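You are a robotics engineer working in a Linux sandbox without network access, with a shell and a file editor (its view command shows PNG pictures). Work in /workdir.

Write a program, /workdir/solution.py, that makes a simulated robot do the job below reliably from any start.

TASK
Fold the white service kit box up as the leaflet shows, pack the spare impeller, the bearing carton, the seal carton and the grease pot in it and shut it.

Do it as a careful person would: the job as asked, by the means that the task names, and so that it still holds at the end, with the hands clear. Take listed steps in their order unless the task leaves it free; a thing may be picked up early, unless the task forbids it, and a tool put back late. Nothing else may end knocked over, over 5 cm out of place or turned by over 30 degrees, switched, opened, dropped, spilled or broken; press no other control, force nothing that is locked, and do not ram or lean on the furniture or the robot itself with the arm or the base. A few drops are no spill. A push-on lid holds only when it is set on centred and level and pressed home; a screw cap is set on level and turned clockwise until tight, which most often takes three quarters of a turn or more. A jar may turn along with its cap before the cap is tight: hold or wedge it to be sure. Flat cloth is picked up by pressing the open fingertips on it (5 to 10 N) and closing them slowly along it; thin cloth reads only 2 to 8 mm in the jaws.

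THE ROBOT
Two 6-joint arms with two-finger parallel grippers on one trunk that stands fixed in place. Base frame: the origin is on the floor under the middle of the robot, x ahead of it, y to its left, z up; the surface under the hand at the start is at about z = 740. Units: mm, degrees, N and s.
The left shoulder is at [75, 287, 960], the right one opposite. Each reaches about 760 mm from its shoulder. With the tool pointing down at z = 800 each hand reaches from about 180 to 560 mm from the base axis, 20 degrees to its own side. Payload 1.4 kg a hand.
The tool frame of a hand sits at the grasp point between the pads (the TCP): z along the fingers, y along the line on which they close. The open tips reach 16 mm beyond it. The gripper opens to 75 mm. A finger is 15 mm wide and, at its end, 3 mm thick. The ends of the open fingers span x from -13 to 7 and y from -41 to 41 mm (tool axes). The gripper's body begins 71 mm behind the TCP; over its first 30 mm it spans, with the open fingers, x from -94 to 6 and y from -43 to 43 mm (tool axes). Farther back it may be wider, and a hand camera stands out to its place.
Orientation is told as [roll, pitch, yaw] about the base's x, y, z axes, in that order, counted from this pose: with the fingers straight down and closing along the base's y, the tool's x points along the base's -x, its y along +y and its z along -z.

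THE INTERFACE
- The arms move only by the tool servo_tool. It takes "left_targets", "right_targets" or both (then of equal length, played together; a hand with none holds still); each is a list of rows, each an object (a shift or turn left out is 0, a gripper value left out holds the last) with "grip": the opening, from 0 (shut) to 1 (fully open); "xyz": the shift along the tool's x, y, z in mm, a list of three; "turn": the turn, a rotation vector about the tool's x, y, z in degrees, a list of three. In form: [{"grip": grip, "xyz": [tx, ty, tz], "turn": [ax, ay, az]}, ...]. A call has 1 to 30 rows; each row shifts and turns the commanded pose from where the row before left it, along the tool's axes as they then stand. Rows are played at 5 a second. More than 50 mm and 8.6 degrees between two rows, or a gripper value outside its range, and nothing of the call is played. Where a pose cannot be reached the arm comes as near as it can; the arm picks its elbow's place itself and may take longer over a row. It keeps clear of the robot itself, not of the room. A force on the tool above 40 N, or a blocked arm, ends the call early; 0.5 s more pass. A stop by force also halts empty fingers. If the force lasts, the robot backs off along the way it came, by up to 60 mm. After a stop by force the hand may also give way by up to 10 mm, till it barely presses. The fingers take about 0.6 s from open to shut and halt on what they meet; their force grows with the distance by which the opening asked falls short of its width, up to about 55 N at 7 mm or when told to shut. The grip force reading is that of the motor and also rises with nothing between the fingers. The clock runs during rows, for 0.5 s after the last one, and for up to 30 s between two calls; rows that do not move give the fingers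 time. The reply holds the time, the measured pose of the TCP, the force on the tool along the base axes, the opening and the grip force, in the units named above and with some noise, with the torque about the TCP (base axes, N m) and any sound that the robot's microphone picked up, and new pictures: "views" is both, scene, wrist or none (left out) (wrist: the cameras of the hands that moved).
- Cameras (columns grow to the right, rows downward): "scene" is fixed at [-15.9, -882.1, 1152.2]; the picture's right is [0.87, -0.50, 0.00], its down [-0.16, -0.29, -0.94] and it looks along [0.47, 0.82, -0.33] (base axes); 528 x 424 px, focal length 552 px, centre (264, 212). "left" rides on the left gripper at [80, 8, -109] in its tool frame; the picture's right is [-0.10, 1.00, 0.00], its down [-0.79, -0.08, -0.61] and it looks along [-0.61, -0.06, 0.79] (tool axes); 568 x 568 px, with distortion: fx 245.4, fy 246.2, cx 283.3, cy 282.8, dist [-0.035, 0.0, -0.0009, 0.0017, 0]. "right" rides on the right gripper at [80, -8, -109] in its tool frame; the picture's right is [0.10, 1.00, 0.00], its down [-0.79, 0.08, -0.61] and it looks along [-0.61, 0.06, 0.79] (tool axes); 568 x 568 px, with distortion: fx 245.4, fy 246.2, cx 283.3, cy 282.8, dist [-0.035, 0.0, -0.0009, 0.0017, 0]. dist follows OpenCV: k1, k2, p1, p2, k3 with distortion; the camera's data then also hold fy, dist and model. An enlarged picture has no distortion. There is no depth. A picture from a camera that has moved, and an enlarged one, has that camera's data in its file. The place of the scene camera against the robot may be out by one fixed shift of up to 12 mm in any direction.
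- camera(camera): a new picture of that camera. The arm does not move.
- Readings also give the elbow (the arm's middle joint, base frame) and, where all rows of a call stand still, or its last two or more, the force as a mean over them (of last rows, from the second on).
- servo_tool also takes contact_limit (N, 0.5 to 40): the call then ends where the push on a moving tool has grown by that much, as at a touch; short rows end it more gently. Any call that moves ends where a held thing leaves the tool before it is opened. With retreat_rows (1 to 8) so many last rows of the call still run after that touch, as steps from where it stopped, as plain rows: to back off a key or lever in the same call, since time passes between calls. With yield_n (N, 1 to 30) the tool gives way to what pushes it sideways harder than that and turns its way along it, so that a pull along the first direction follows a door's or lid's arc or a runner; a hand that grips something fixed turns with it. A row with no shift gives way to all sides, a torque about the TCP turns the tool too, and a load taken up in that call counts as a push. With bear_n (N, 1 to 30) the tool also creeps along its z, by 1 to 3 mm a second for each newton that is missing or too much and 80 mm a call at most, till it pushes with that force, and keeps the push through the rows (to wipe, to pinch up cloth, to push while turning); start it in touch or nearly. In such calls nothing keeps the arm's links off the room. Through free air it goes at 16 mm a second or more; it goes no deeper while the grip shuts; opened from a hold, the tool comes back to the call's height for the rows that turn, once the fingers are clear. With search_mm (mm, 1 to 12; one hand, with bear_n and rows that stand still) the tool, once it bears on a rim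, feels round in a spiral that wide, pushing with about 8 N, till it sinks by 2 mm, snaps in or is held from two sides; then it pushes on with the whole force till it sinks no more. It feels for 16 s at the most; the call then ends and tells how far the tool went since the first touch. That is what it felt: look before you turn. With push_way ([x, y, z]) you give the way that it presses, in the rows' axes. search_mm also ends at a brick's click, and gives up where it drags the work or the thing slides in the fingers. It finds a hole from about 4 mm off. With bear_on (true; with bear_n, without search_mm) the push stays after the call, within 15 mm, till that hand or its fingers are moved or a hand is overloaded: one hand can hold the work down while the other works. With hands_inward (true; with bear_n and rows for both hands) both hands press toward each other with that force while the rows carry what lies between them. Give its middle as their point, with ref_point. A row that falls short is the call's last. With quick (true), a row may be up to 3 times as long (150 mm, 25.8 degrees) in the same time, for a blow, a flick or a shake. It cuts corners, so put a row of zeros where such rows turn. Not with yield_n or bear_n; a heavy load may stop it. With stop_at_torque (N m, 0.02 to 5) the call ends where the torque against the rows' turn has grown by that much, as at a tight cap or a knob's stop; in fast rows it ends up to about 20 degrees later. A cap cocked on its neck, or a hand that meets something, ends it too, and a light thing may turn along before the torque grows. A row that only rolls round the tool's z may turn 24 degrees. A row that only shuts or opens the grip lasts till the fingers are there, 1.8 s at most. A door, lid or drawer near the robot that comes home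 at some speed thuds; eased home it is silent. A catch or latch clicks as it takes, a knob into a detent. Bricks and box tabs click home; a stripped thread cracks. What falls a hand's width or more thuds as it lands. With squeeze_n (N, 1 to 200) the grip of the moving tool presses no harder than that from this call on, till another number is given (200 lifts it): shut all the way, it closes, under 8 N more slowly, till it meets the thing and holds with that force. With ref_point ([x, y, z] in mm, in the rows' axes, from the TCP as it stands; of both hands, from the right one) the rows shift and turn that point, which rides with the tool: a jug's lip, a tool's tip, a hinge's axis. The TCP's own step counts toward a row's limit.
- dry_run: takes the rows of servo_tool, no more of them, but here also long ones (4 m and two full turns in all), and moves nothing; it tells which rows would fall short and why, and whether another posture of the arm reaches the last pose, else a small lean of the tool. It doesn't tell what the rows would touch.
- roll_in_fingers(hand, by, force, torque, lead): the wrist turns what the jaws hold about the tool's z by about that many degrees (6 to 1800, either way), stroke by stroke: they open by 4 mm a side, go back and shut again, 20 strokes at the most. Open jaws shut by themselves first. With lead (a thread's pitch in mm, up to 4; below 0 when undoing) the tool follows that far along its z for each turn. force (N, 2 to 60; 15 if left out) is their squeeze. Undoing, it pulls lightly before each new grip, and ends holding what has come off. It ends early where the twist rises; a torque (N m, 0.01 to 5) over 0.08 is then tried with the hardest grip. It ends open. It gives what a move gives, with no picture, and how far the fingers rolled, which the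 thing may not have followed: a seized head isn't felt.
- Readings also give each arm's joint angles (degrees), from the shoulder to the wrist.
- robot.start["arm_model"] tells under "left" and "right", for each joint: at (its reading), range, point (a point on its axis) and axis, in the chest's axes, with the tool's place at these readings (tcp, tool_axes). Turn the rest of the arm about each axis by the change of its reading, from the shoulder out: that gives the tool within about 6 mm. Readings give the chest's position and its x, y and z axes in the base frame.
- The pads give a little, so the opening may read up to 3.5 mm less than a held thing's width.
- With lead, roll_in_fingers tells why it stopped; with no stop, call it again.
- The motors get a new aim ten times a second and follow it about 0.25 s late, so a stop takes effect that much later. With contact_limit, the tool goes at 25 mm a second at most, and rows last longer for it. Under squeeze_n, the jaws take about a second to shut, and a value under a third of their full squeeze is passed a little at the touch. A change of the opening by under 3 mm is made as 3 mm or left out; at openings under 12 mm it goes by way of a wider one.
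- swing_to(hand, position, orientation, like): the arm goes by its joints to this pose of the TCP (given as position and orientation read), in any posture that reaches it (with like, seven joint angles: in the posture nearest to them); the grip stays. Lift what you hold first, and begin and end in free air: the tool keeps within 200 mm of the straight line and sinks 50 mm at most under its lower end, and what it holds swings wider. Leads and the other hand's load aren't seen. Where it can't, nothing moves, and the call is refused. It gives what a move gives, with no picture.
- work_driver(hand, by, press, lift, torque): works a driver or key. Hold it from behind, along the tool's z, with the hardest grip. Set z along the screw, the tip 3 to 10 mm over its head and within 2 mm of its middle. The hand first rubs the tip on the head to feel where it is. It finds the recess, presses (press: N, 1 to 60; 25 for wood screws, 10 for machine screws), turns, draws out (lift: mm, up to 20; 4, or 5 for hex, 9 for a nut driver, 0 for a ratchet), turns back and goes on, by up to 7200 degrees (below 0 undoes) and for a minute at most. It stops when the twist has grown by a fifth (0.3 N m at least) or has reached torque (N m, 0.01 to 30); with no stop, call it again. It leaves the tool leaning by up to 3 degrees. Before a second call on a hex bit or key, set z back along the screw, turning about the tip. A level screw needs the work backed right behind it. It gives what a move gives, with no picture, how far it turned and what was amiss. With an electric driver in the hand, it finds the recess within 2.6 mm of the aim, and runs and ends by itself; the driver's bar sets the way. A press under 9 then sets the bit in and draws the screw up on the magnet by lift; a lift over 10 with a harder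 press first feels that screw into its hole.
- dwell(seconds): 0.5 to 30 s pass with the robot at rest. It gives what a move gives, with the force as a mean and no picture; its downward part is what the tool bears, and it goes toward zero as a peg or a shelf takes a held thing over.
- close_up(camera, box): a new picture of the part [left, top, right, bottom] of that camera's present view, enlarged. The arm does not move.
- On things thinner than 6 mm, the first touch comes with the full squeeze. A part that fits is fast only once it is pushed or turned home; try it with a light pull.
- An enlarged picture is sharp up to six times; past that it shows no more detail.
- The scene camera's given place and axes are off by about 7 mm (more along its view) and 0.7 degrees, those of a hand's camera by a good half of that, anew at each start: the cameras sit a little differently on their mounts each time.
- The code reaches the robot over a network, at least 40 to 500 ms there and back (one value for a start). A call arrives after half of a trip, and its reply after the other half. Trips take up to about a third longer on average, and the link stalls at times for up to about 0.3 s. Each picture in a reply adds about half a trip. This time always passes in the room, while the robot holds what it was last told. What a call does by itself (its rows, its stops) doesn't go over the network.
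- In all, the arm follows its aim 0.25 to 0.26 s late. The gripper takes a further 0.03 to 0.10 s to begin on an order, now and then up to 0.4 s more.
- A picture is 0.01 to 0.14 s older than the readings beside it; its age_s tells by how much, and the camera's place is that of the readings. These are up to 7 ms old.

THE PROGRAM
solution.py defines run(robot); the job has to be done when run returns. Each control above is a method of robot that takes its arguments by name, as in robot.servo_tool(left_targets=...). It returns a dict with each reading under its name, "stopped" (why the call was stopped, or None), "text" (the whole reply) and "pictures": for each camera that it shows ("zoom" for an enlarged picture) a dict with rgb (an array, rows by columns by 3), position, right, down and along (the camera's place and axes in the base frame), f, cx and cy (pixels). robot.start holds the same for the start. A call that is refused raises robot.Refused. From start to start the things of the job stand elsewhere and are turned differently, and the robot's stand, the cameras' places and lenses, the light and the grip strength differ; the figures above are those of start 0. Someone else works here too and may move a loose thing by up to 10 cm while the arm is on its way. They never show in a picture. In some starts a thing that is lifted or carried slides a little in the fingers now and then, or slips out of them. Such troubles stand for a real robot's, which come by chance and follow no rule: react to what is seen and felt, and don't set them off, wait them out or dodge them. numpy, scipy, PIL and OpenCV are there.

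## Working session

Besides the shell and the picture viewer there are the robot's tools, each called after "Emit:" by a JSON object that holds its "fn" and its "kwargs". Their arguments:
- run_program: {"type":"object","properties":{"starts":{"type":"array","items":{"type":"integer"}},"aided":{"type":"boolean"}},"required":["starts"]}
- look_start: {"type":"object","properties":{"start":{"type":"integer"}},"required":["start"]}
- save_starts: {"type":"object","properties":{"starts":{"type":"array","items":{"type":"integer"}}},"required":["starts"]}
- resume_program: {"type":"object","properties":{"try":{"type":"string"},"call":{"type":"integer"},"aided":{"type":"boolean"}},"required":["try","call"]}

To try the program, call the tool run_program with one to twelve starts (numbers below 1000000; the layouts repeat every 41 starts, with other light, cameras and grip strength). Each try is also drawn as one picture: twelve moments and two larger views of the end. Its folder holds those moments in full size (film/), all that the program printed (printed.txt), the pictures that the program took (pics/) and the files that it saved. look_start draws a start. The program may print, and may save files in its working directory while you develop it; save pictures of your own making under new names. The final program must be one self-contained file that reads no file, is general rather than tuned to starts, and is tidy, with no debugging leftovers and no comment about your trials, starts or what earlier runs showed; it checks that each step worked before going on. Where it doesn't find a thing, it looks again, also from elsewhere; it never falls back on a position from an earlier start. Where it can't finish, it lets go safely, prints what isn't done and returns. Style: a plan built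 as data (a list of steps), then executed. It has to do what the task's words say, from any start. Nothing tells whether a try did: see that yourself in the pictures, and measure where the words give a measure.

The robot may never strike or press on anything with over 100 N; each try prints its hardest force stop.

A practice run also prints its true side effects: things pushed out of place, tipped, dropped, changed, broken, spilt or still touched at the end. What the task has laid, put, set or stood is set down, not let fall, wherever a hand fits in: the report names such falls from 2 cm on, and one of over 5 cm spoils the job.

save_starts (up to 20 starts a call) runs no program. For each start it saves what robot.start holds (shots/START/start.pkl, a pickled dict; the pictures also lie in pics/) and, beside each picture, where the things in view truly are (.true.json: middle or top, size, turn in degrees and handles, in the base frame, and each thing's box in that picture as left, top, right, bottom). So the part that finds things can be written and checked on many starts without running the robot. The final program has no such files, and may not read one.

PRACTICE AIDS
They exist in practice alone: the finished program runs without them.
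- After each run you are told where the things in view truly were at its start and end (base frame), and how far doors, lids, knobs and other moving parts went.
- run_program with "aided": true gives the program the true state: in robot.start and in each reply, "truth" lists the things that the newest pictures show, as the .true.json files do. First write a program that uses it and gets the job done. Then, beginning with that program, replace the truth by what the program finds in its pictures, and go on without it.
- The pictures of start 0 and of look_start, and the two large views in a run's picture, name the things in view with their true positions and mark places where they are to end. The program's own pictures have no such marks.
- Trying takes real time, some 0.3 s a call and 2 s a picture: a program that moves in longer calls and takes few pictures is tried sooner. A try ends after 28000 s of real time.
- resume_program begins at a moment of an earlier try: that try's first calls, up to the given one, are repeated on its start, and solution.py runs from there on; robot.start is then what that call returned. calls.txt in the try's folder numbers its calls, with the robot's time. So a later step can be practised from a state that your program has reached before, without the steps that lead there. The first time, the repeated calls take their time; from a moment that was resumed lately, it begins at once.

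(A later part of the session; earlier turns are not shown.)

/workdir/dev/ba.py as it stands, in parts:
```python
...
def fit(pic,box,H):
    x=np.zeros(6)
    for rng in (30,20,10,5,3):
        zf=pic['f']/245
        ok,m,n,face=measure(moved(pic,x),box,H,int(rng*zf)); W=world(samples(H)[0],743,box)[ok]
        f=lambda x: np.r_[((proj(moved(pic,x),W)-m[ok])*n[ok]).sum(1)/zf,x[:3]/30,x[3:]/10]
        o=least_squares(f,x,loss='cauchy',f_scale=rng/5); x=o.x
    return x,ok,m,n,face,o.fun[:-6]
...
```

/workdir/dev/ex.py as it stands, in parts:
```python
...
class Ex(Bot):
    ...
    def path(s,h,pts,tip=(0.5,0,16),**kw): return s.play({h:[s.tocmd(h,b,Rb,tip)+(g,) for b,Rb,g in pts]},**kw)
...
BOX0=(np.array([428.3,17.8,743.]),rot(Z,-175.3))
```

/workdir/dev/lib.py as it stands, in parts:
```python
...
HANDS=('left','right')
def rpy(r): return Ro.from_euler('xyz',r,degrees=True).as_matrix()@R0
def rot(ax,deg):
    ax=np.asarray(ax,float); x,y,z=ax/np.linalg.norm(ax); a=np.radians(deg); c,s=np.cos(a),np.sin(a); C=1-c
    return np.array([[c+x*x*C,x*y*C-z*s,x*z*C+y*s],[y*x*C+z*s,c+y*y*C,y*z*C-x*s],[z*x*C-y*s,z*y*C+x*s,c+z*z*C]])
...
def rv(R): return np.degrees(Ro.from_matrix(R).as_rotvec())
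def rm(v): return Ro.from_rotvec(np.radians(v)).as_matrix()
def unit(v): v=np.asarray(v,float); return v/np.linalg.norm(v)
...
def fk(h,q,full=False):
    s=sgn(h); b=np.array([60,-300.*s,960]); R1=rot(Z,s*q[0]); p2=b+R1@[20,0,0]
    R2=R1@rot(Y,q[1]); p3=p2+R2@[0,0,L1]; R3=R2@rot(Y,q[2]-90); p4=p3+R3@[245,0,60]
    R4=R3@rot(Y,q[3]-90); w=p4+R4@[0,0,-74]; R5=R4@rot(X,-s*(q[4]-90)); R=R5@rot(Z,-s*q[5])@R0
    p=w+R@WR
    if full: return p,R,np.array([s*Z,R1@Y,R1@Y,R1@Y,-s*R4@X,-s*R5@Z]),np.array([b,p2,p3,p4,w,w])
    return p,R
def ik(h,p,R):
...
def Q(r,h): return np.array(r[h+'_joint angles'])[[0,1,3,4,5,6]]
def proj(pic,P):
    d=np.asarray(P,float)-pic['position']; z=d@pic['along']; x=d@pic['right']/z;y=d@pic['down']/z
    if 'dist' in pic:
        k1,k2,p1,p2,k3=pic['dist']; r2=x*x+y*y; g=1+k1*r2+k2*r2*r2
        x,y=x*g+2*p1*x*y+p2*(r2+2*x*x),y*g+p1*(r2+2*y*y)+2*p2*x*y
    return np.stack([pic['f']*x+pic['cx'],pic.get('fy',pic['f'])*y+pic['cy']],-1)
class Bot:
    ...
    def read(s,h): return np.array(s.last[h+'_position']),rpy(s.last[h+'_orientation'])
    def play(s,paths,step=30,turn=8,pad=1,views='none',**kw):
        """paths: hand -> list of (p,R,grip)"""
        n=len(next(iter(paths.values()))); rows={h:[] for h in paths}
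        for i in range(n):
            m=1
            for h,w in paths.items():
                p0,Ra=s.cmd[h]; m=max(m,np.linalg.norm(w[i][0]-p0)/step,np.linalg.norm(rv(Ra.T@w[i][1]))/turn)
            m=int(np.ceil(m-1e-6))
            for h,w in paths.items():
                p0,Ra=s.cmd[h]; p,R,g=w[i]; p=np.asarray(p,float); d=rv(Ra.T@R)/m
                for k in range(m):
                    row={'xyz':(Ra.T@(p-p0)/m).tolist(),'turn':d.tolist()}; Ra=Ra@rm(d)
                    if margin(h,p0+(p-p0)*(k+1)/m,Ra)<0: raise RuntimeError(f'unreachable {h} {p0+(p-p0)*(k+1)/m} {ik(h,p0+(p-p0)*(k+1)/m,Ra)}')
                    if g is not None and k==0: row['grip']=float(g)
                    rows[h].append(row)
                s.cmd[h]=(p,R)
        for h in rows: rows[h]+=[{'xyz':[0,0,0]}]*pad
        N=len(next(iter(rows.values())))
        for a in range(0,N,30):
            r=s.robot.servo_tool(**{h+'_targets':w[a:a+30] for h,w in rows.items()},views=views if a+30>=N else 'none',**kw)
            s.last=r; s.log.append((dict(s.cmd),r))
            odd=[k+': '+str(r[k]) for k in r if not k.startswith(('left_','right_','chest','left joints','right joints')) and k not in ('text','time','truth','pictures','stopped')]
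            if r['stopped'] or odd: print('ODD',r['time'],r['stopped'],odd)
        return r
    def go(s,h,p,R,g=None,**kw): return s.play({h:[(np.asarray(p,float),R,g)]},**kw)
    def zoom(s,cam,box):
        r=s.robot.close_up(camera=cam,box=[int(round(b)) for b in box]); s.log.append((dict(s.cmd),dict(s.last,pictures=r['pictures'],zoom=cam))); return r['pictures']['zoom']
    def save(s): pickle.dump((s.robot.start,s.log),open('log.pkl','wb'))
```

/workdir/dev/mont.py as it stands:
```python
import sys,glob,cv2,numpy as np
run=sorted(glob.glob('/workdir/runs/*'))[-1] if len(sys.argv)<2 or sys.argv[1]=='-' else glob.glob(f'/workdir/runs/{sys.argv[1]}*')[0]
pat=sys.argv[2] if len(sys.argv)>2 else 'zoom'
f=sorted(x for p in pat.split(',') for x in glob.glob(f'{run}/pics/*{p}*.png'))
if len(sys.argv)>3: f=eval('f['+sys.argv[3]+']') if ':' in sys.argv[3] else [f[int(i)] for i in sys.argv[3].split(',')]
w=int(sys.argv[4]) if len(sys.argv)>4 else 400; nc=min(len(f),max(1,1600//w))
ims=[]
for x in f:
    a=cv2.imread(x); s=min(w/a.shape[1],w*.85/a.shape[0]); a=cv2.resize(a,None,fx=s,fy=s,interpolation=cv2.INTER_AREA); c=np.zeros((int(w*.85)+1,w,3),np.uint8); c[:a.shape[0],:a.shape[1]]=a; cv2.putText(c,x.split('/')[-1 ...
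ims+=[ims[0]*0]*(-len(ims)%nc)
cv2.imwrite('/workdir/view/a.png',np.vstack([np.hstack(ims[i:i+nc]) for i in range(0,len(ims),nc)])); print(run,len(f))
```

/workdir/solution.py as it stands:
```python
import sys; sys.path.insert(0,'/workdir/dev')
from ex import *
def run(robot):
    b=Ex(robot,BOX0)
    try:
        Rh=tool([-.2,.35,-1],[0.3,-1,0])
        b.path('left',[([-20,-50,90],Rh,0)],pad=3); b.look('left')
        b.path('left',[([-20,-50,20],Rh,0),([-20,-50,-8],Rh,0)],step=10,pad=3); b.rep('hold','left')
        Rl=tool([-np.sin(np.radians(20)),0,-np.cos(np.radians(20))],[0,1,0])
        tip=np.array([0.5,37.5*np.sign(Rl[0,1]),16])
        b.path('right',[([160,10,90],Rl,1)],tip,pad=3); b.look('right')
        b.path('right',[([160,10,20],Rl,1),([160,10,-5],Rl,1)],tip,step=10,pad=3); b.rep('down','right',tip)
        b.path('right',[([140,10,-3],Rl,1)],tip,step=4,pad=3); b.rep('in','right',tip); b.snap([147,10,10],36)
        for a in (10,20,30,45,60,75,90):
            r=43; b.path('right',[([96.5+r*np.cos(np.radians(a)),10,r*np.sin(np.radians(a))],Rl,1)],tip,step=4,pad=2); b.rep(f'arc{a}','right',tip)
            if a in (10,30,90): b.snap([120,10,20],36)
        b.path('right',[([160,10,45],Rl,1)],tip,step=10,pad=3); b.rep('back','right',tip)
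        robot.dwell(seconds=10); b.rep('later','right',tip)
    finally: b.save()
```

View /workdir/view/a.png

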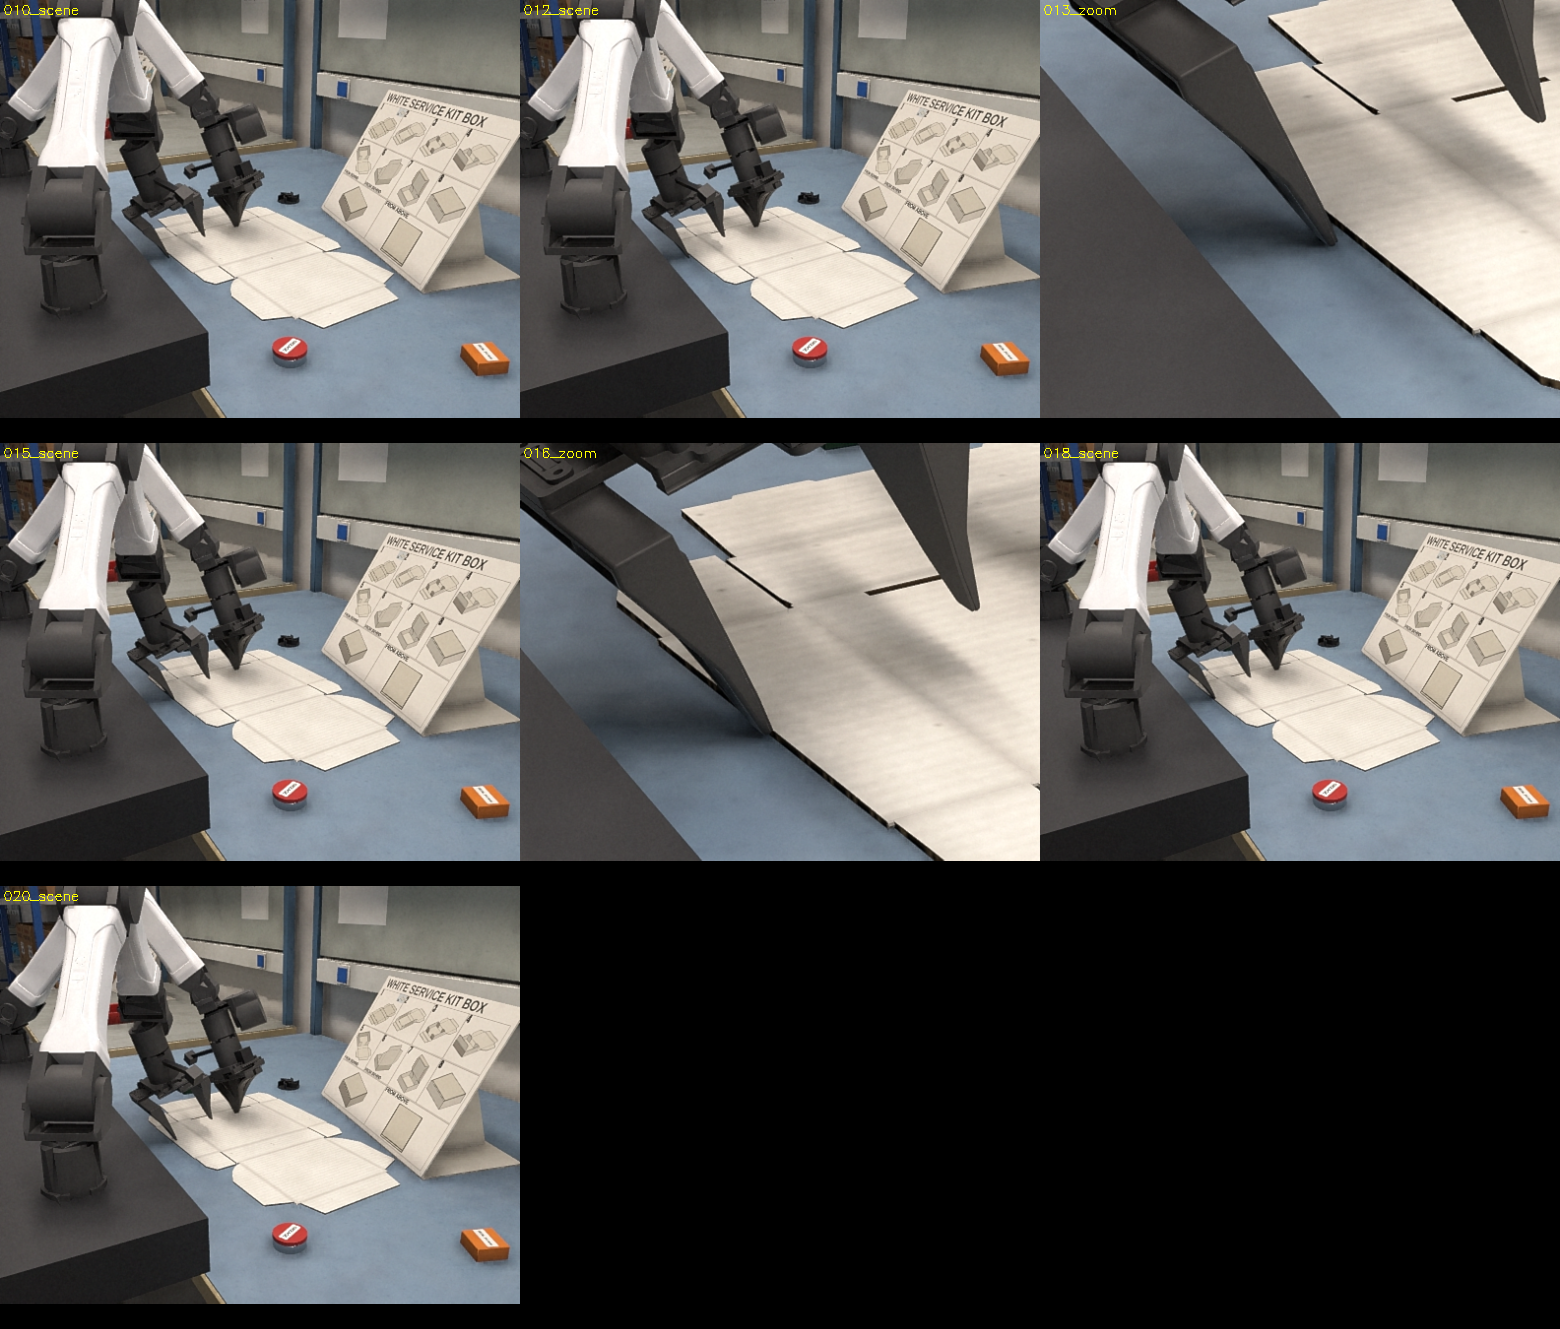

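```bash
cd /workdir/dev; cat > t4.py <<'EOF'
from lib import *
def jac(h,q):
    p,R,A,P=fk(h,q,True); return np.r_[np.cross(A,p-P).T/1000,A.T]
rows={h:[] for h in HANDS}
for run in ('006','007'):
    st,log=pickle.load(open(f'../runs/{run}_start0/log.pkl','rb'))
    prev={h:Q(st,h) for h in HANDS}; pc=None
    for c,r in log:
        if 'zoom' in r: continue
        if any('out of reach' in k for k in r): break
        for h in HANDS:
            q=Q(r,h); qc=ik(h,*c[h]); t=jac(h,q).T@np.r_[r[h+'_wrist_force'],r[h+'_ft_torque']]
            mv=pc is None or np.abs(pc[h][0]-c[h][0]).max()>0 or np.abs(pc[h][1]-c[h][1]).max()>0
            rows[h].append((q-qc,t,q-prev[h],run,mv)); prev[h]=q
        pc=c
for h in HANDS:
    d=np.array([x[0] for x in rows[h]]); t=np.array([x[1] for x in rows[h]])
    for j in range(6):
        k=np.polyfit(np.radians(d[:,j]),t[:,j],1); print(h,j+1,'K',k.round(2),'res',np.std(t[:,j]-np.polyval(k,np.radians(d[:,j]))).round(3))
    for x in rows[h]:
        if x[4]: print(x[3],'lag',x[0].round(1),'move',x[2].round(0))
EOF
python3 t4.py
```

```text
left 1 K [1.51 0.01] res 0.252
left 2 K [-0.36 -0.09] res 0.393
left 3 K [47.55  0.16] res 0.293
left 4 K [-19.14   0.34] res 0.468
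left 5 K [ 0.83 -0.  ] res 0.099
left 6 K [2.12 0.01] res 0.058
006 lag [ 0.2 -0.5  0.6  0.8  0.6  1. ] move [-59.  -3.  16. -12.   1. -58.]
006 lag [-0.1 -1.5  0.8 -0.2 -0.7 -0.7] move [ 49.  44. -55.  10.  -1.  48.]
006 lag [-0.2  0.5 -0.6  0.6  0.9 -0.8] move [ 5. -0. 13. -7. -1.  5.]
006 lag [-0.   1.8 -0.9  0.2  0.2  1. ] move [-22.  -7.  16.  -2.  -0. -20.]
006 lag [ 0.1 -1.9  1.7 -0.7 -0.8 -0.8] move [ 22.  20. -36.   5.   1.  21.]
006 lag [-0.3  1.9 -0.6  0.4 -0.6  1.1] move [  6.   3.  -2.   1.   0. -72.]
006 lag [ 0.5  2.2 -1.2  0.9 -0.6 -1. ] move [ -8. -11.  21. -10.   0. 119.]
006 lag [ 0.6  1.  -0.7  1.1  1.2  0.9] move [ -6.  -7.  17. -26. -24. -51.]
006 lag [-0.2  1.9 -0.9  1.  -1.3 -0.8] move [ 14.  -8.  11. -10.  44.   6.]
006 lag [ 0.3  1.8 -1.4 -0.1  0.9  0.6] move [ -7. -14.  20.  15. -18.  -2.]
006 lag [ 0.4 -1.2  0.8  1.2  1.1  1. ] move [-23.  10.   3. -42. -40. -20.]
006 lag [-0.1 -1.7  1.1 -0.5 -1.  -0.6] move [ 23.  26. -71.  72.  38.  20.]
007 lag [ 0.2 -0.7  0.2  1.   0.6  0.7] move [ -9.  23.   6. -47.  -8. -76.]
007 lag [ 0.4 -1.3 -0.5  0.8  0.8 -1. ] move [ -0.  10.   7. -18.  -0.   1.]
right 1 K [16.81  0.02] res 0.236
right 2 K [-1.28 -0.04] res 0.491
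right 3 K [41.58 -0.14] res 0.319
right 4 K [-0.4  -0.12] res 0.548
right 5 K [ 1.47 -0.02] res 0.1
right 6 K [ 2.14 -0.  ] res 0.061
006 lag [-0.   0.   0.  -0.1 -0.  -0. ] move [-0.  0.  0.  0.  0.  0.]
006 lag [ 0.2  1.7 -1.2  0.6  0.9 -0.7] move [-16.  -4.  23. -18.   0.  13.]
006 lag [-0.1  1.2 -0.7  0.4  0.6  0.8] move [ 10.  -5.   6.  -1.  -0. -78.]
006 lag [-0.  -1.7  1.4 -0.5  0.1 -0.9] move [ 29.  38. -65.  26.  -0.  87.]
006 lag [-0.   0.3 -1.4  1.   0.9 -0.8] move [ 5. -0. 11. -6. -2.  5.]
006 lag [ 0.2  1.8 -0.9 -0.3  0.3  1.1] move [-22.  -7.  16.  -3.   0. -20.]
006 lag [ 0.1 -1.2  0.8 -0.5 -0.6 -1. ] move [ 22.  21. -37.   6.   1.  20.]
006 lag [-0.2  1.8 -0.3  0.2 -0.6  1. ] move [  6.   2.  -0.   0.   0. -72.]
006 lag [ 0.5  1.9 -0.3  0.1 -0.6 -0.8] move [ -8. -11.  21. -10.   0. 120.]
006 lag [ 0.4  1.2 -0.4  0.1  1.3  1. ] move [ -6.  -7.  17. -26. -24. -51.]
006 lag [-0.2  1.8 -0.5  0.4 -1.2 -1. ] move [ 14.  -8.  11. -10.  44.   5.]
006 lag [ 0.5  1.5 -0.6 -0.6  0.9  1.2] move [ -7. -14.  20.  15. -18.  -1.]
006 lag [ 0.2 -1.6  1.3  0.9  1.5  1. ] move [-24.  10.   2. -42. -39. -21.]
006 lag [-0.1 -1.6  1.8 -1.2 -1.  -0.9] move [ 24.  27. -70.  72.  37.  19.]
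006 lag [-0.1  1.9 -1.2  0.6 -0.4  0.7] move [-36. -39.  71. -30.   1. -34.]
006 lag [-0.  -1.5  1.5 -1.1 -1.  -0.8] move [ 36.  39. -72.  30.  -1.  34.]
006 lag [ 0.2  1.5 -0.5 -0.8 -0.1  1.3] move [-55. -53.  72. -18.   1. -53.]
007 lag [-0.   0.   0.  -0.1 -0.  -0. ] move [-0.  0.  0.  0.  0.  0.]
007 lag [-0.1 -1.1 -0.2  0.8 -1.1  0.7] move [ 54.   5.  16. -32.  15. -40.]
007 lag [-0.3 -1.5 -0.9  1.6 -0.8  0.9] move [  1.  13.   2. -17.   2.  -1.]
007 lag [ 1.4 -2.1  0.7  2.2 -1.3  1.8] move [-1.  1. -2.  2. -1. -2.]
007 lag [ 0.5 -0.7  1.   0.2 -1.2  1.1] move [-1.  0. -0. -0.  0. -1.]
007 lag [ 0.5  0.1  1.  -0.6 -1.   1. ] move [-0.  0. -1.  0.  0. -0.]
007 lag [ 0.5  0.6  1.  -0.7 -0.9  0.9] move [-0.  0. -1.  1.  0. -0.]
007 lag [ 0.4  1.1  1.  -0.6 -0.8  1. ] move [-1.  0. -2.  2.  0. -1.]
```

```bash
cd /workdir/dev; cat > e4.py <<'EOF'
import sys; sys.path.insert(0,'/workdir/dev')
from ex import *
def run(robot):
    b=Ex(robot,BOX0)
    try:
        b.go('left',[300,400,900],rpy([0,0,0]),0)
        for p,o in (([270,400,756],[0,0,0]),([440,400,756],[0,-20,70])):
            p=np.array(p,float); R=rpy(o)
            b.go('left',p+[0,0,60],R,0,pad=3)
            for d in ([0,0,20],[0,0,0],[0,0,-10],[0,0,-20],[0,0,-30],[0,0,-40],[10,0,-40],[20,0,-40],[0,0,-40],[-20,0,-40],[0,0,-40],[0,15,-40],[0,-15,-40],[0,0,-40],[0,0,-30],[0,0,-20],[0,0,-10],[0,0,0],[0,0,40]):
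                r=b.go('left',p+d,R,step=5,pad=4)
        b.go('left',[300,400,900],rpy([0,0,0]),0)
        # single joints, slow
        for q0 in ([0,30,85,60,90,0],[20,50,60,45,90,0]):
            q0=np.array(q0,float); b.go('right',*fk('right',q0))
            for j in range(6):
                for d in (5,0,-5,-4,-3,-2,-1,0):
                    q=q0.copy(); q[j]+=d; b.go('right',*fk('right',q),step=10,turn=3,pad=0)
    finally: b.save()
EOF
cp e4.py ../solution.py
```

```text
(no output)
```

Emit:
{"fn": "run_program", "kwargs": {"starts": [0]}}

```text
start 0: the program ran to its end; ended at 204 s after 140 calls; force stops 1, the hardest at 40 N; side effects: none; picture: runs/008_start0/film.png
truly, at the start (base frame, mm): white service kit box middle [428.0, 18.0, 741.0], turned -175.0 degrees; spare impeller middle [639.0, 179.0, 749.0], turned 109.0 degrees; white service kit box inside top [428.0, 16.0, 743.0], turned -175.0 degrees; bearing carton middle [424.0, 270.0, 748.0], turned -92.0 degrees; seal carton middle [508.0, -498.0, 749.0], turned -111.0 degrees; grease pot middle [302.0, -366.0, 749.0], turned -155.0 degrees; white service kit box right lid wing middle [334.0, -213.0, 741.0], turned to 0.0 degrees (shut 90.0, open 0.0); white service kit box lid middle [446.0, -201.0, 741.0], turned to 0.0 degrees (shut 90.0, open 0.0); white service kit box lid flap middle [454.0, -303.0, 741.0], turned to 0.0 degrees (shut 90.0, open 0.0); white service kit box right back ear middle [315.0, -104.0, 741.0], turned to 0.0 degrees (shut 90.0, open 0.0); white service kit box right front ear middle [297.0, 120.0, 741.0], turned to -0.0 degrees (shut 90.0, open 0.0); white service kit box back wall middle [437.0, -94.0, 741.0], turned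 to -0.0 degrees (shut 90.0, open 0.0); white service kit box right side middle [306.0, 8.0, 741.0], turned to 0.0 degrees (shut 90.0, open 0.0); white service kit box left lid wing middle [557.0, -195.0, 741.0], turned to 0.0 degrees (shut 90.0, open 0.0); white service kit box front wall middle [419.0, 130.0, 741.0], turned to -0.0 degrees (shut 90.0, open 0.0); white service kit box wall top middle [416.0, 158.0, 741.0], turned to -0.0 degrees (shut 90.0, open 0.0)
truly, at the end (base frame, mm): white service kit box middle [428.0, 18.0, 741.0], turned -175.0 degrees; spare impeller middle [639.0, 179.0, 749.0], turned 109.0 degrees; white service kit box inside top [428.0, 16.0, 743.0], turned -175.0 degrees; bearing carton middle [424.0, 270.0, 748.0], turned -92.0 degrees; seal carton middle [508.0, -498.0, 749.0], turned -111.0 degrees; grease pot middle [302.0, -366.0, 749.0], turned -155.0 degrees; white service kit box left back ear middle [558.0, -84.0, 741.0], turned to 0.0 degrees (shut 90.0, open 0.0); white service kit box left lid wing middle [557.0, -195.0, 741.0], turned to 0.0 degrees (shut 90.0, open 0.0); service kit leaflet middle [716.0, -139.0, 873.0], turned -103.0 degrees; white service kit box back wall middle [437.0, -94.0, 741.0], turned to -0.0 degrees (shut 90.0, open 0.0); white service kit box lid middle [446.0, -201.0, 741.0], turned to 0.0 degrees (shut 90.0, open 0.0); white service kit box left side middle [550.0, 28.0, 741.0], turned to 0.0 degrees (shut 90.0, open 0.0); white service kit box lid flap middle [454.0, -303.0, 741.0], turned to 0.0 degrees (shut 90.0, open 0.0); white service kit box right lid wing middle [334.0, -213.0, 741.0], turned to 0.0 degrees (shut 90.0, open 0.0); white service kit box right back ear middle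 [315.0, -104.0, 741.0], turned to 0.0 degrees (shut 90.0, open 0.0); white service kit box left front ear middle [540.0, 140.0, 741.0], turned to -0.0 degrees (shut 90.0, open 0.0)
truly, parts that move: white service kit box right lid wing turns from 90 (shut) to 0 (open) degrees: 0 at the start, 0 to 0 on the way, 0 at the end; white service kit box lid turns from 90 (shut) to 0 (open) degrees: 0 at the start, 0 to 0 on the way, 0 at the end; white service kit box lid flap turns from 90 (shut) to 0 (open) degrees: 0 at the start, 0 to 0 on the way, 0 at the end; white service kit box right back ear turns from 90 (shut) to 0 (open) degrees: 0 at the start, 0 to 0 on the way, 0 at the end; white service kit box right front ear turns from 90 (shut) to 0 (open) degrees: -0 at the start, -0 to -0 on the way, -0 at the end; white service kit box back wall turns from 90 (shut) to 0 (open) degrees: -0 at the start, -0 to -0 on the way, -0 at the end; white service kit box right side turns from 90 (shut) to 0 (open) degrees: 0 at the start, 0 to 0 on the way, 0 at the end; white service kit box left lid wing turns from 90 (shut) to 0 (open) degrees: 0 at the start, 0 to 0 on the way, 0 at the end
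ps so far: 1, the hardest at 40 N']
ODD 157.1 None ['stops so far: 1, the hardest at 40 N']
ODD 158.0 None ['stops so far: 1, the hardest at 40 N']
ODD 158.9 None ['stops so far: 1, the hardest at 40 N']
ODD 159.8 None ['stops so far: 1, the hardest at 40 N']
ODD 161.5 None ['stops so far: 1, the hardest at 40 N']
ODD 163.2 None ['stops so far: 1, the hardest at 40 N']
ODD 164.9 None ['stops so far: 1, the hardest at 40 N']
ODD 165.8 None ['stops so far: 1, the hardest at 40 N']
ODD 166.7 None ['stops so far: 1, the hardest at 40 N']
ODD 167.6 None ['stops so far: 1, the hardest at 40 N']
ODD 168.7 None ['stops so far: 1, the hardest at 40 N']
ODD 169.6 None ['stops so far: 1, the hardest at 40 N']
ODD 171.1 None ['stops so far: 1, the hardest at 40 N']
ODD 172.6 None ['stops so far: 1, the hardest at 40 N']
ODD 174.1 None ['stops so far: 1, the hardest at 40 N']
ODD 175.0 None ['stops so far: 1, the hardest at 40 N']
ODD 176.0 None ['stops so far: 1, the hardest at 40 N']
ODD 177.1 None ['stops so far: 1, the hardest at 40 N']
ODD 178.0 None ['stops so far: 1, the hardest at 40 N']
ODD 178.9 None ['stops so far: 1, the hardest at 40 N']
ODD 180.2 None ['stops so far: 1, the hardest at 40 N']
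ODD 181.5 None ['stops so far: 1, the hardest at 40 N']
ODD 182.8 None ['stops so far: 1, the hardest at 40 N']
ODD 183.8 None ['stops so far: 1, the hardest at 40 N']
ODD 184.7 None ['stops so far: 1, the hardest at 40 N']
ODD 185.7 None ['stops so far: 1, the hardest at 40 N']
ODD 186.6 None ['stops so far: 1, the hardest at 40 N']
ODD 187.5 None ['stops so far: 1, the hardest at 40 N']
ODD 188.6 None ['stops so far: 1, the hardest at 40 N']
ODD 189.9 None ['stops so far: 1, the hardest at 40 N']
ODD 191.0 None ['stops so far: 1, the hardest at 40 N']
ODD 191.9 None ['stops so far: 1, the hardest at 40 N']
ODD 192.8 None ['stops so far: 1, the hardest at 40 N']
ODD 193.9 None ['stops so far: 1, the hardest at 40 N']
ODD 194.8 None ['stops so far: 1, the hardest at 40 N']
ODD 195.7 None ['stops so far: 1, the hardest at 40 N']
ODD 196.8 None ['stops so far: 1, the hardest at 40 N']
ODD 198.0 None ['stops so far: 1, the hardest at 40 N']
ODD 199.1 None ['stops so far: 1, the hardest at 40 N']
ODD 200.0 None ['stops so far: 1, the hardest at 40 N']
ODD 200.9 None ['stops so far: 1, the hardest at 40 N']
ODD 201.8 None ['stops so far: 1, the hardest at 40 N']
ODD 202.7 None ['stops so far: 1, the hardest at 40 N']
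ODD 203.6 None ['stops so far: 1, the hardest at 40 N']
```

```bash
cd /workdir/dev; cat > t5.py <<'EOF'
from lib import *
import glob
def jac(h,q):
    p,R,A,P=fk(h,q,True); return np.r_[np.cross(A,p-P).T/1000,A.T]
st,log=pickle.load(open(sorted(glob.glob('../runs/*'))[-1]+'/log.pkl','rb'))
h='left'
for c,r in log[1:41]:
    q=Q(r,h); F=np.array(r.get(h+'_mean force',r[h+'_wrist_force'])); t=jac(h,q).T@np.r_[F,r[h+'_ft_torque']]
    print((np.array(r[h+'_position'])-c[h][0]).round(0),'z',r[h+'_position'][2],'F',F.round(1),'lag',(q-ik(h,*c[h])).round(1),'tau',t.round(1))
h='right'; L=log[42:]
for k in range(2):
    for j in range(6):
        print(j+1,[float((Q(r,h)-ik(h,*c[h]))[j].round(1)) for c,r in L[k*49+1+j*8:k*49+9+j*8]])
EOF
python3 t5.py
```

```text
[ 3. -1.  5.] z 820.9 F [ 0.1 -0.6  0.6] lag [ 0.7 -0.6 -0.8  0.8  0.6  1.1] tau [ 0.1 -0.   0.   0.1 -0.1  0. ]
[5. 2. 5.] z 780.9 F [ 0.6 -0.2  0.8] lag [ 0.4 -0.6 -0.9  0.8  0.6  0.7] tau [ 0.1 -0.2 -0.3 -0.1 -0.   0. ]
[6. 2. 4.] z 760.0 F [ 0.4 -0.2  1. ] lag [ 0.4 -0.5 -0.9  0.6  0.6  0.7] tau [ 0.1 -0.2 -0.2  0.  -0.   0. ]
[4. 2. 9.] z 755.1 F [ 0.6 -0.9  8.4] lag [ 0.3 -1.7 -0.9  2.   0.6  0.6] tau [ 0.2 -1.8 -1.   0.3  0.   0.1]
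[ 4.  2. 19.] z 754.6 F [-0.2 -1.5 21. ] lag [ 0.3 -3.7 -1.1  4.3  0.6  0.6] tau [ 0.3 -4.4 -1.9  1.   0.2  0.1]
[ 4.  2. 28.] z 753.7 F [ 0.2 -2.3 31.6] lag [ 0.3 -5.  -2.   7.4  0.6  0.6] tau [ 0.5 -6.6 -2.9  1.6  0.2  0.1]
[ 2.  1. 36.] z 751.7 F [-0.2 -2.8 39.6] lag [ 0.3 -6.4 -2.6 10.3  0.6  0.6] tau [ 0.5 -8.2 -3.3  2.2  0.3  0.2]
[-5.  1. 38.] z 754.5 F [-1.4 -2.6 26.7] lag [-0.2 -7.2 -1.4 10.6  0.6  0. ] tau [ 0.4 -5.6 -1.9  1.6  0.1  0.1]
[-14.   1.  40.] z 755.8 F [-2.5 -0.2  3.3] lag [-0.6 -8.1  0.3 10.2  0.9 -0.5] tau [-0.2 -0.2  0.7  0.8  0.2 -0. ]
[ 4.  2. 40.] z 755.7 F [ 3.2 -0.9  6.3] lag [ 0.2 -7.7 -2.1 10.1  0.5  0.6] tau [ 0.5 -1.8 -1.8 -0.3 -0.2  0. ]
[21.  3. 40.] z 756.0 F [ 4.9 -2.   7.1] lag [ 0.3 -8.9 -2.5  8.1 -1.3  0.9] tau [ 0.9 -2.3 -2.5 -0.7 -0.5  0.1]
[ 3.  1. 40.] z 755.9 F [ 0.  -1.1  4.2] lag [-0.8 -9.2 -0.2  8.3 -1.3 -0.6] tau [ 0.2 -0.8 -0.3  0.3 -0.1  0.1]
[  3. -10.  40.] z 756.0 F [ 0.8 -4.3  4.5] lag [ 0.6 -8.8 -0.2  9.1 -2.2  1.5] tau [ 1.  -0.8 -0.1  0.4 -0.6  0.2]
[ 3. 15. 40.] z 755.7 F [1.8 2.9 5.1] lag [-1.5 -8.  -2.   9.2  2.  -2. ] tau [-0.4 -1.6 -1.8 -0.5  0.5 -0.2]
[ 2.  3. 40.] z 755.8 F [ 1.1 -1.3  6.6] lag [-0.  -8.6 -0.9  8.8  0.8  0.5] tau [ 0.4 -1.5 -1.   0.1 -0.1  0.1]
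[-7.  0. 32.] z 758.1 F [ 0.5 -0.3 -0.6] lag [-0.2 -6.4 -0.9  9.1  0.7  0.4] tau [ 0.1  0.1 -0.1 -0.1 -0.1  0. ]
[-12.  -2.  30.] z 766.1 F [ 0.1 -0.5 -1.2] lag [-0.2 -5.7 -0.8  9.4  0.7  0.4] tau [ 0.1  0.3  0.2 -0.  -0.1  0.1]
[-13.  -2.  30.] z 775.6 F [-0.1 -0.4 -1. ] lag [-0.2 -5.5 -1.   9.5  0.7  0.4] tau [ 0.   0.2  0.2 -0.  -0.1  0.1]
[-12.  -2.  29.] z 784.9 F [ 0.1 -0.3 -1.3] lag [-0.2 -5.1 -1.5  9.5  0.7  0.4] tau [ 0.1  0.2  0.1 -0.1 -0.1  0. ]
[-11.  -2.  29.] z 825.0 F [ 0.1 -0.2 -1. ] lag [-0.1 -3.8 -2.8  9.6  0.7  0.5] tau [ 0.   0.2  0.2 -0.1 -0.1  0.1]
[-6.  3. 32.] z 848.1 F [-2.1 -0.2 -0. ] lag [-0.7 -3.4 -3.1  7.5 -0.3 -0.7] tau [-0.1  0.2  0.7  0.5  0.  -0.1]
[-1.  4. 41.] z 816.7 F [0.2 0.3 0.8] lag [-0.7 -4.6 -3.6  8.4 -0.2 -0.7] tau [-0.1 -0.3 -0.3 -0.1  0.  -0. ]
[-0.  4. 41.] z 797.3 F [0.  0.3 1.1] lag [-0.7 -5.  -3.   8.5 -0.2 -0.7] tau [-0.1 -0.4 -0.3 -0.   0.1 -0. ]
[-1.  4. 41.] z 787.0 F [-0.2  0.5  0.8] lag [-0.7 -5.4 -2.4  8.2 -0.2 -0.7] tau [-0.2 -0.3 -0.1  0.   0.1 -0.1]
[-1.  4. 41.] z 776.9 F [0.1 0.3 0.9] lag [-0.7 -5.6 -2.1  8.  -0.2 -0.7] tau [-0.1 -0.4 -0.3 -0.1  0.  -0. ]
[-2.  4. 41.] z 767.2 F [0.3 0.3 0.9] lag [-0.7 -5.9 -1.6  7.9 -0.2 -0.7] tau [-0.1 -0.4 -0.4 -0.1  0.   0. ]
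[-1.  4. 41.] z 757.4 F [0.1 0.6 1. ] lag [-0.7 -6.1 -1.3  7.8 -0.2 -0.7] tau [-0.2 -0.4 -0.3 -0.1  0.1 -0. ]
[-11.   3.  40.] z 755.7 F [-3.6 -0.3  4.1] lag [-0.8 -6.6  0.4  7.6 -0.2 -0.9] tau [-0.3 -0.8  0.6  0.8  0.1 -0.1]
[-20.   3.  40.] z 755.7 F [-4.9 -0.5  5.9] lag [-1.  -6.5  0.5  9.5  0.1 -1.3] tau [-0.3 -1.1  0.8  1.2  0.2 -0.2]
[-2.  4. 40.] z 755.8 F [ 0.3 -0.2  7.9] lag [-0.6 -5.3 -2.4  9.1  0.2 -0.7] tau [ 0.1 -3.  -1.7 -0.1 -0.   0. ]
[16.  5. 40.] z 756.0 F [3.1 0.  4.6] lag [-0.1 -5.3 -2.6  5.5  0.3 -0. ] tau [ 0.3 -2.3 -2.2 -0.9 -0.   0.1]
[-3.  4. 40.] z 755.6 F [-2.4 -0.3  3.4] lag [-0.5 -6.4 -0.1  6.6  0.2 -0.7] tau [-0.1 -0.8  0.3  0.5  0.1 -0.1]
[-4. -8. 40.] z 755.6 F [-2.3 -3.2  4.1] lag [ 0.7 -6.6  0.1  7.4 -0.7  0.8] tau [ 0.9 -0.9  0.4  0.6 -0.4 -0. ]
[ 1.  7. 40.] z 755.7 F [-0.5  0.2  2.2] lag [-1.1 -5.9 -1.3  6.9 -0.3 -1.1] tau [-0.1 -0.7 -0.2  0.1  0.  -0.1]
[ 0. -5. 40.] z 755.6 F [-0.9 -2.2  4.6] lag [ 0.6 -6.2 -0.7  7.2 -0.2  0.9] tau [ 0.7 -1.5 -0.4  0.2 -0.3  0. ]
[ 0. -5. 30.] z 756.3 F [ 0.1 -2.   1.6] lag [ 0.5 -4.6 -0.7  5.7 -0.3  0.8] tau [ 0.7 -0.6 -0.3 -0.  -0.3  0.1]
[-7. -4. 21.] z 756.8 F [ 0.5 -0.5 -0.5] lag [ 0.1 -3.1 -0.8  6.  -0.3  0.7] tau [ 0.2  0.  -0.1 -0.1 -0.1  0.1]
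[-14.  -5.  17.] z 763.2 F [-0.1 -0.3 -1.1] lag [ 0.  -2.6 -0.8  7.1 -0.3  0.7] tau [ 0.1  0.4  0.3  0.1 -0.1  0. ]
[-14.  -5.  17.] z 773.3 F [-0.1 -0.4 -1.2] lag [ 0.1 -2.4 -1.   7.3 -0.3  0.7] tau [ 0.1  0.4  0.3  0.  -0.1  0. ]
[-12.  -4.  17.] z 812.9 F [-0.1 -0.4 -1.3] lag [ 0.  -1.4 -2.5  7.8 -0.3  0.7] tau [ 0.1  0.5  0.3  0.  -0.1  0. ]
1 [-0.4, 0.2, 0.3, -0.3, -0.4, -0.3, -0.4, -0.5]
2 [-1.3, 1.4, 1.3, 0.4, -0.6, -1.4, -1.4, -1.3]
3 [-0.7, 1.6, 1.5, 0.5, -0.5, -0.7, -0.7, -0.8]
4 [-1.2, 1.2, 0.8, -0.6, -1.1, -1.1, -0.9, -1.1]
5 [-1.2, 1.2, 1.4, 0.0, -0.9, -0.9, -1.2, -1.0]
6 [-1.5, 0.9, 1.4, 0.0, -0.9, -1.2, -1.0, -1.2]
1 [-0.3, 0.3, 0.4, -0.3, -0.2, -0.2, -0.4, -0.2]
2 [-1.6, 2.1, 2.2, 1.2, 0.2, -0.8, -1.7, -1.7]
3 [-0.3, 1.4, 1.2, 0.2, -0.7, -0.4, -0.2, -0.5]
4 [-1.3, 0.9, 1.0, -0.3, -1.3, -1.5, -1.0, -1.2]
5 [-1.3, 1.0, 1.5, 0.2, -0.6, -1.0, -1.0, -0.9]
6 [-1.5, 1.3, 1.5, -0.1, -1.0, -0.9, -1.1, -0.9]
```

```bash
cd /workdir
cd dev; cat > ex.py <<'EOF'
from lib import *
import ba
H=pickle.load(open('/workdir/dev/ba.pkl','rb'))[0]
SH={'':'box','right side':'RS','left side':'LS','right front ear':'RFE','left front ear':'LFE','right back ear':'RBE','left back ear':'LBE','front wall':'FW','wall top':'WT','inner wall':'IW','back wall':'BW','lid':'LID','lid flap':'FL','right lid wing':'RW','left lid wing':'LW'}
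def angles(r):
    o={}
    for t in r.get('truth',[]):
        n=t['name'][22:]
        if t['name'].startswith('white') and n in SH:
            o[SH[n]]=t['now'] if 'now' in t else (*[int(c) for c in t['centre']],int(t['yaw']),t['tilt'])
    return o
def show(r): return ' '.join(f'{k}={v}' if k=='box' else f'{k}={v:.0f}' for k,v in sorted(angles(r).items()) if k=='box' or abs(v)>.6)
def tool(z,x):
    z=unit(z); x=unit(np.asarray(x,float)-z*(np.asarray(x)@z)); return np.c_[x,np.cross(z,x),z]
def sind(a): return np.sin(np.radians(a))
def cosd(a): return np.cos(np.radians(a))
K=np.radians([80,80,80,10,10,10.])
def fric(h,q):
    p,R,A,P=fk(h,q,True); r=np.hypot(*(P[4]-P[0])[:2])
    return np.array([.3,.3+r/330,1.0,1.0,1.05,1.1]),np.array([0,0.05,.4,-.1,.1,0])
class Ex(Bot):
    def __init__(s,robot,box):
        super().__init__(robot); s.box=box; s.dR={h:np.eye(3) for h in HANDS}; s.dp={h:np.zeros(3) for h in HANDS}
        s.q={h:Q(s.last,h) for h in HANDS}; s.s={h:np.zeros(6) for h in HANDS}; s.F={h:np.zeros(3) for h in HANDS}; s.seen={}
    def W(s,b): return np.array([*s.box[0][:2],740.])+s.box[1]@np.asarray(b,float)
    def tocmd(s,h,b,Rb,tip):
        R=s.box[1]@Rb; p=s.W(b)-R@np.asarray(tip,float)
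        return p-s.dp[h],s.dR[h].T@R
    def where(s,h,tip):
        p,R=s.read(h); return s.box[1].T@(p+s.dp[h]+s.dR[h]@R@np.asarray(tip,float)-s.W([0,0,0]))
    def multi(s,paths,step=12,turn=5,**kw):
        """paths: hand -> (tip,[(b,Rb,grip,Fbox)])"""
        out={h:[] for h in paths}
        for i in range(len(next(iter(paths.values()))[1])):
            m=1; tg={}
            for h,(tip,w) in paths.items():
                p0,Ra=fk(h,s.q[h]); p,R=s.tocmd(h,w[i][0],w[i][1],tip); tip=np.asarray(tip,float)
                tg[h]=(p0+Ra@tip,Ra,p+R@tip,rv(Ra.T@R),s.F[h],s.box[1]@np.asarray(w[i][3] if len(w[i])>3 else [0,0,0],float),tip,w[i][2])
                m=max(m,np.linalg.norm(tg[h][2]-tg[h][0])/step,np.linalg.norm(tg[h][3])/turn,np.linalg.norm(tg[h][5]-tg[h][4])/4)
            m=int(np.ceil(m-1e-3))
            for h,(a,Ra,b,d,F0,F1,tip,g) in tg.items():
                for k in range(1,m+1):
                    R=Ra@rm(d*k/m); t=a+(b-a)*k/m; q=ik(h,t-R@tip,R)
                    if q is None: raise RuntimeError(f'no ik {h} {t}')
                    s.s[h]=np.clip(s.s[h]+(q-s.q[h])/.15,-1,1); s.q[h]=q; f,bias=fric(h,q); s.F[h]=F0+(F1-F0)*k/m
                    _,_,A,P=fk(h,q,True); tau=np.cross(A,t-P)@s.F[h]/1000
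                    out[h].append(fk(h,q+f*s.s[h]-bias+tau/K)+(g if k==1 else None,))
        kw.setdefault('pad',0); r=s.play(out,step=49,turn=8.5,**kw); s.seen.update(angles(r)); return r
    def path(s,h,pts,tip=(0.5,0,16),**kw): return s.multi({h:(tip,pts)},**kw)
    def look(s,h):
        pic=s.robot.camera(camera=h)['pictures'][h]
        x,ok,*_=ba.fit(pic,s.box,H); p=s.read(h)[0]
        s.dR[h]=rm(x[3:]); s.dp[h]=pic['position']+x[:3]+s.dR[h]@(p-pic['position'])-p; print('look',h,ok.sum(),s.dp[h].round(1),x[3:].round(1))
    def rep(s,tag,h,tip=(0.5,0,16),cam=None):
        r=s.robot.camera(camera=cam) if cam else s.last
        print(tag,s.where(h,tip).round(0),'F',(s.box[1].T@s.last[h+'_wrist_force']).round(1),show(r))
    def snap(s,c=(0,30,30),half=60):
        if not hasattr(s,'sc'): s.sc=s.robot.camera(camera='scene')['pictures']['scene']
        u=proj(s.sc,s.W(c))
        x0=np.clip(u[0]-half*1.245,0,528-2.49*half); y0=np.clip(u[1]-half,0,424-2*half); s.zoom('scene',[x0,y0,x0+2.49*half,y0+2*half])
BOX0=(np.array([428.3,17.8,743.]),rot(Z,-175.3))
EOF
sed -i "s/'left joints','right joints'))/'left joints','right joints','stops so far'))/" lib.py
cat > e5.py <<'EOF'
import sys; sys.path.insert(0,'/workdir/dev')
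from ex import *
def run(robot):
    b=Ex(robot,BOX0)
    try:
        Rh=tool([.15,.5,-1],[0,-1,0])
        b.path('left',[([-45,-50,90],Rh,0)],step=30,turn=7); b.look('left')
        b.path('left',[([-45,-50,20],Rh,0)]); b.rep('hover','left')
        b.path('left',[([-45,-50,0],Rh,0),([-45,-50,0],Rh,0,[0,0,-12])],step=6); b.rep('hold','left')
        Rl=tool([-sind(25),0,-cosd(25)],[0,1,0])
        tip=np.array([0.5,37.5*np.sign(Rl[0,1]),16])
        b.path('right',[([160,30,90],Rl,1)],tip,step=30,turn=7); b.look('right')
        b.path('right',[([160,30,20],Rl,1)],tip); b.rep('hover','right',tip)
        b.path('right',[([160,30,3],Rl,1),([160,30,3],Rl,1,[0,0,-2])],tip,step=5); b.rep('down','right',tip)
        b.path('right',[([148,30,3],Rl,1,[-2,0,-2]),([147,30,3],Rl,1,[-5,0,-1])],tip,step=4); b.rep('in','right',tip,'scene'); b.snap([147,10,10],36)
        for a in (5,10,20,30,45,60,75,90):
            r=47; F=4*np.array([-1,0,0])
            b.path('right',[([96.5+r*cosd(a),30,3+r*sind(a)],Rl,1,F*max(0,1-a/60))],tip,step=4); b.rep(f'arc{a}','right',tip)
            if a in (10,30,90): b.snap([120,10,20],36)
        b.path('right',[([160,30,45],Rl,1)],tip,step=10); b.rep('back','right',tip)
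        b.last=robot.dwell(seconds=10); b.rep('later','right',tip)
    finally: b.save()
EOF
cp e5.py ../solution.py
```

```text
(no output)
```

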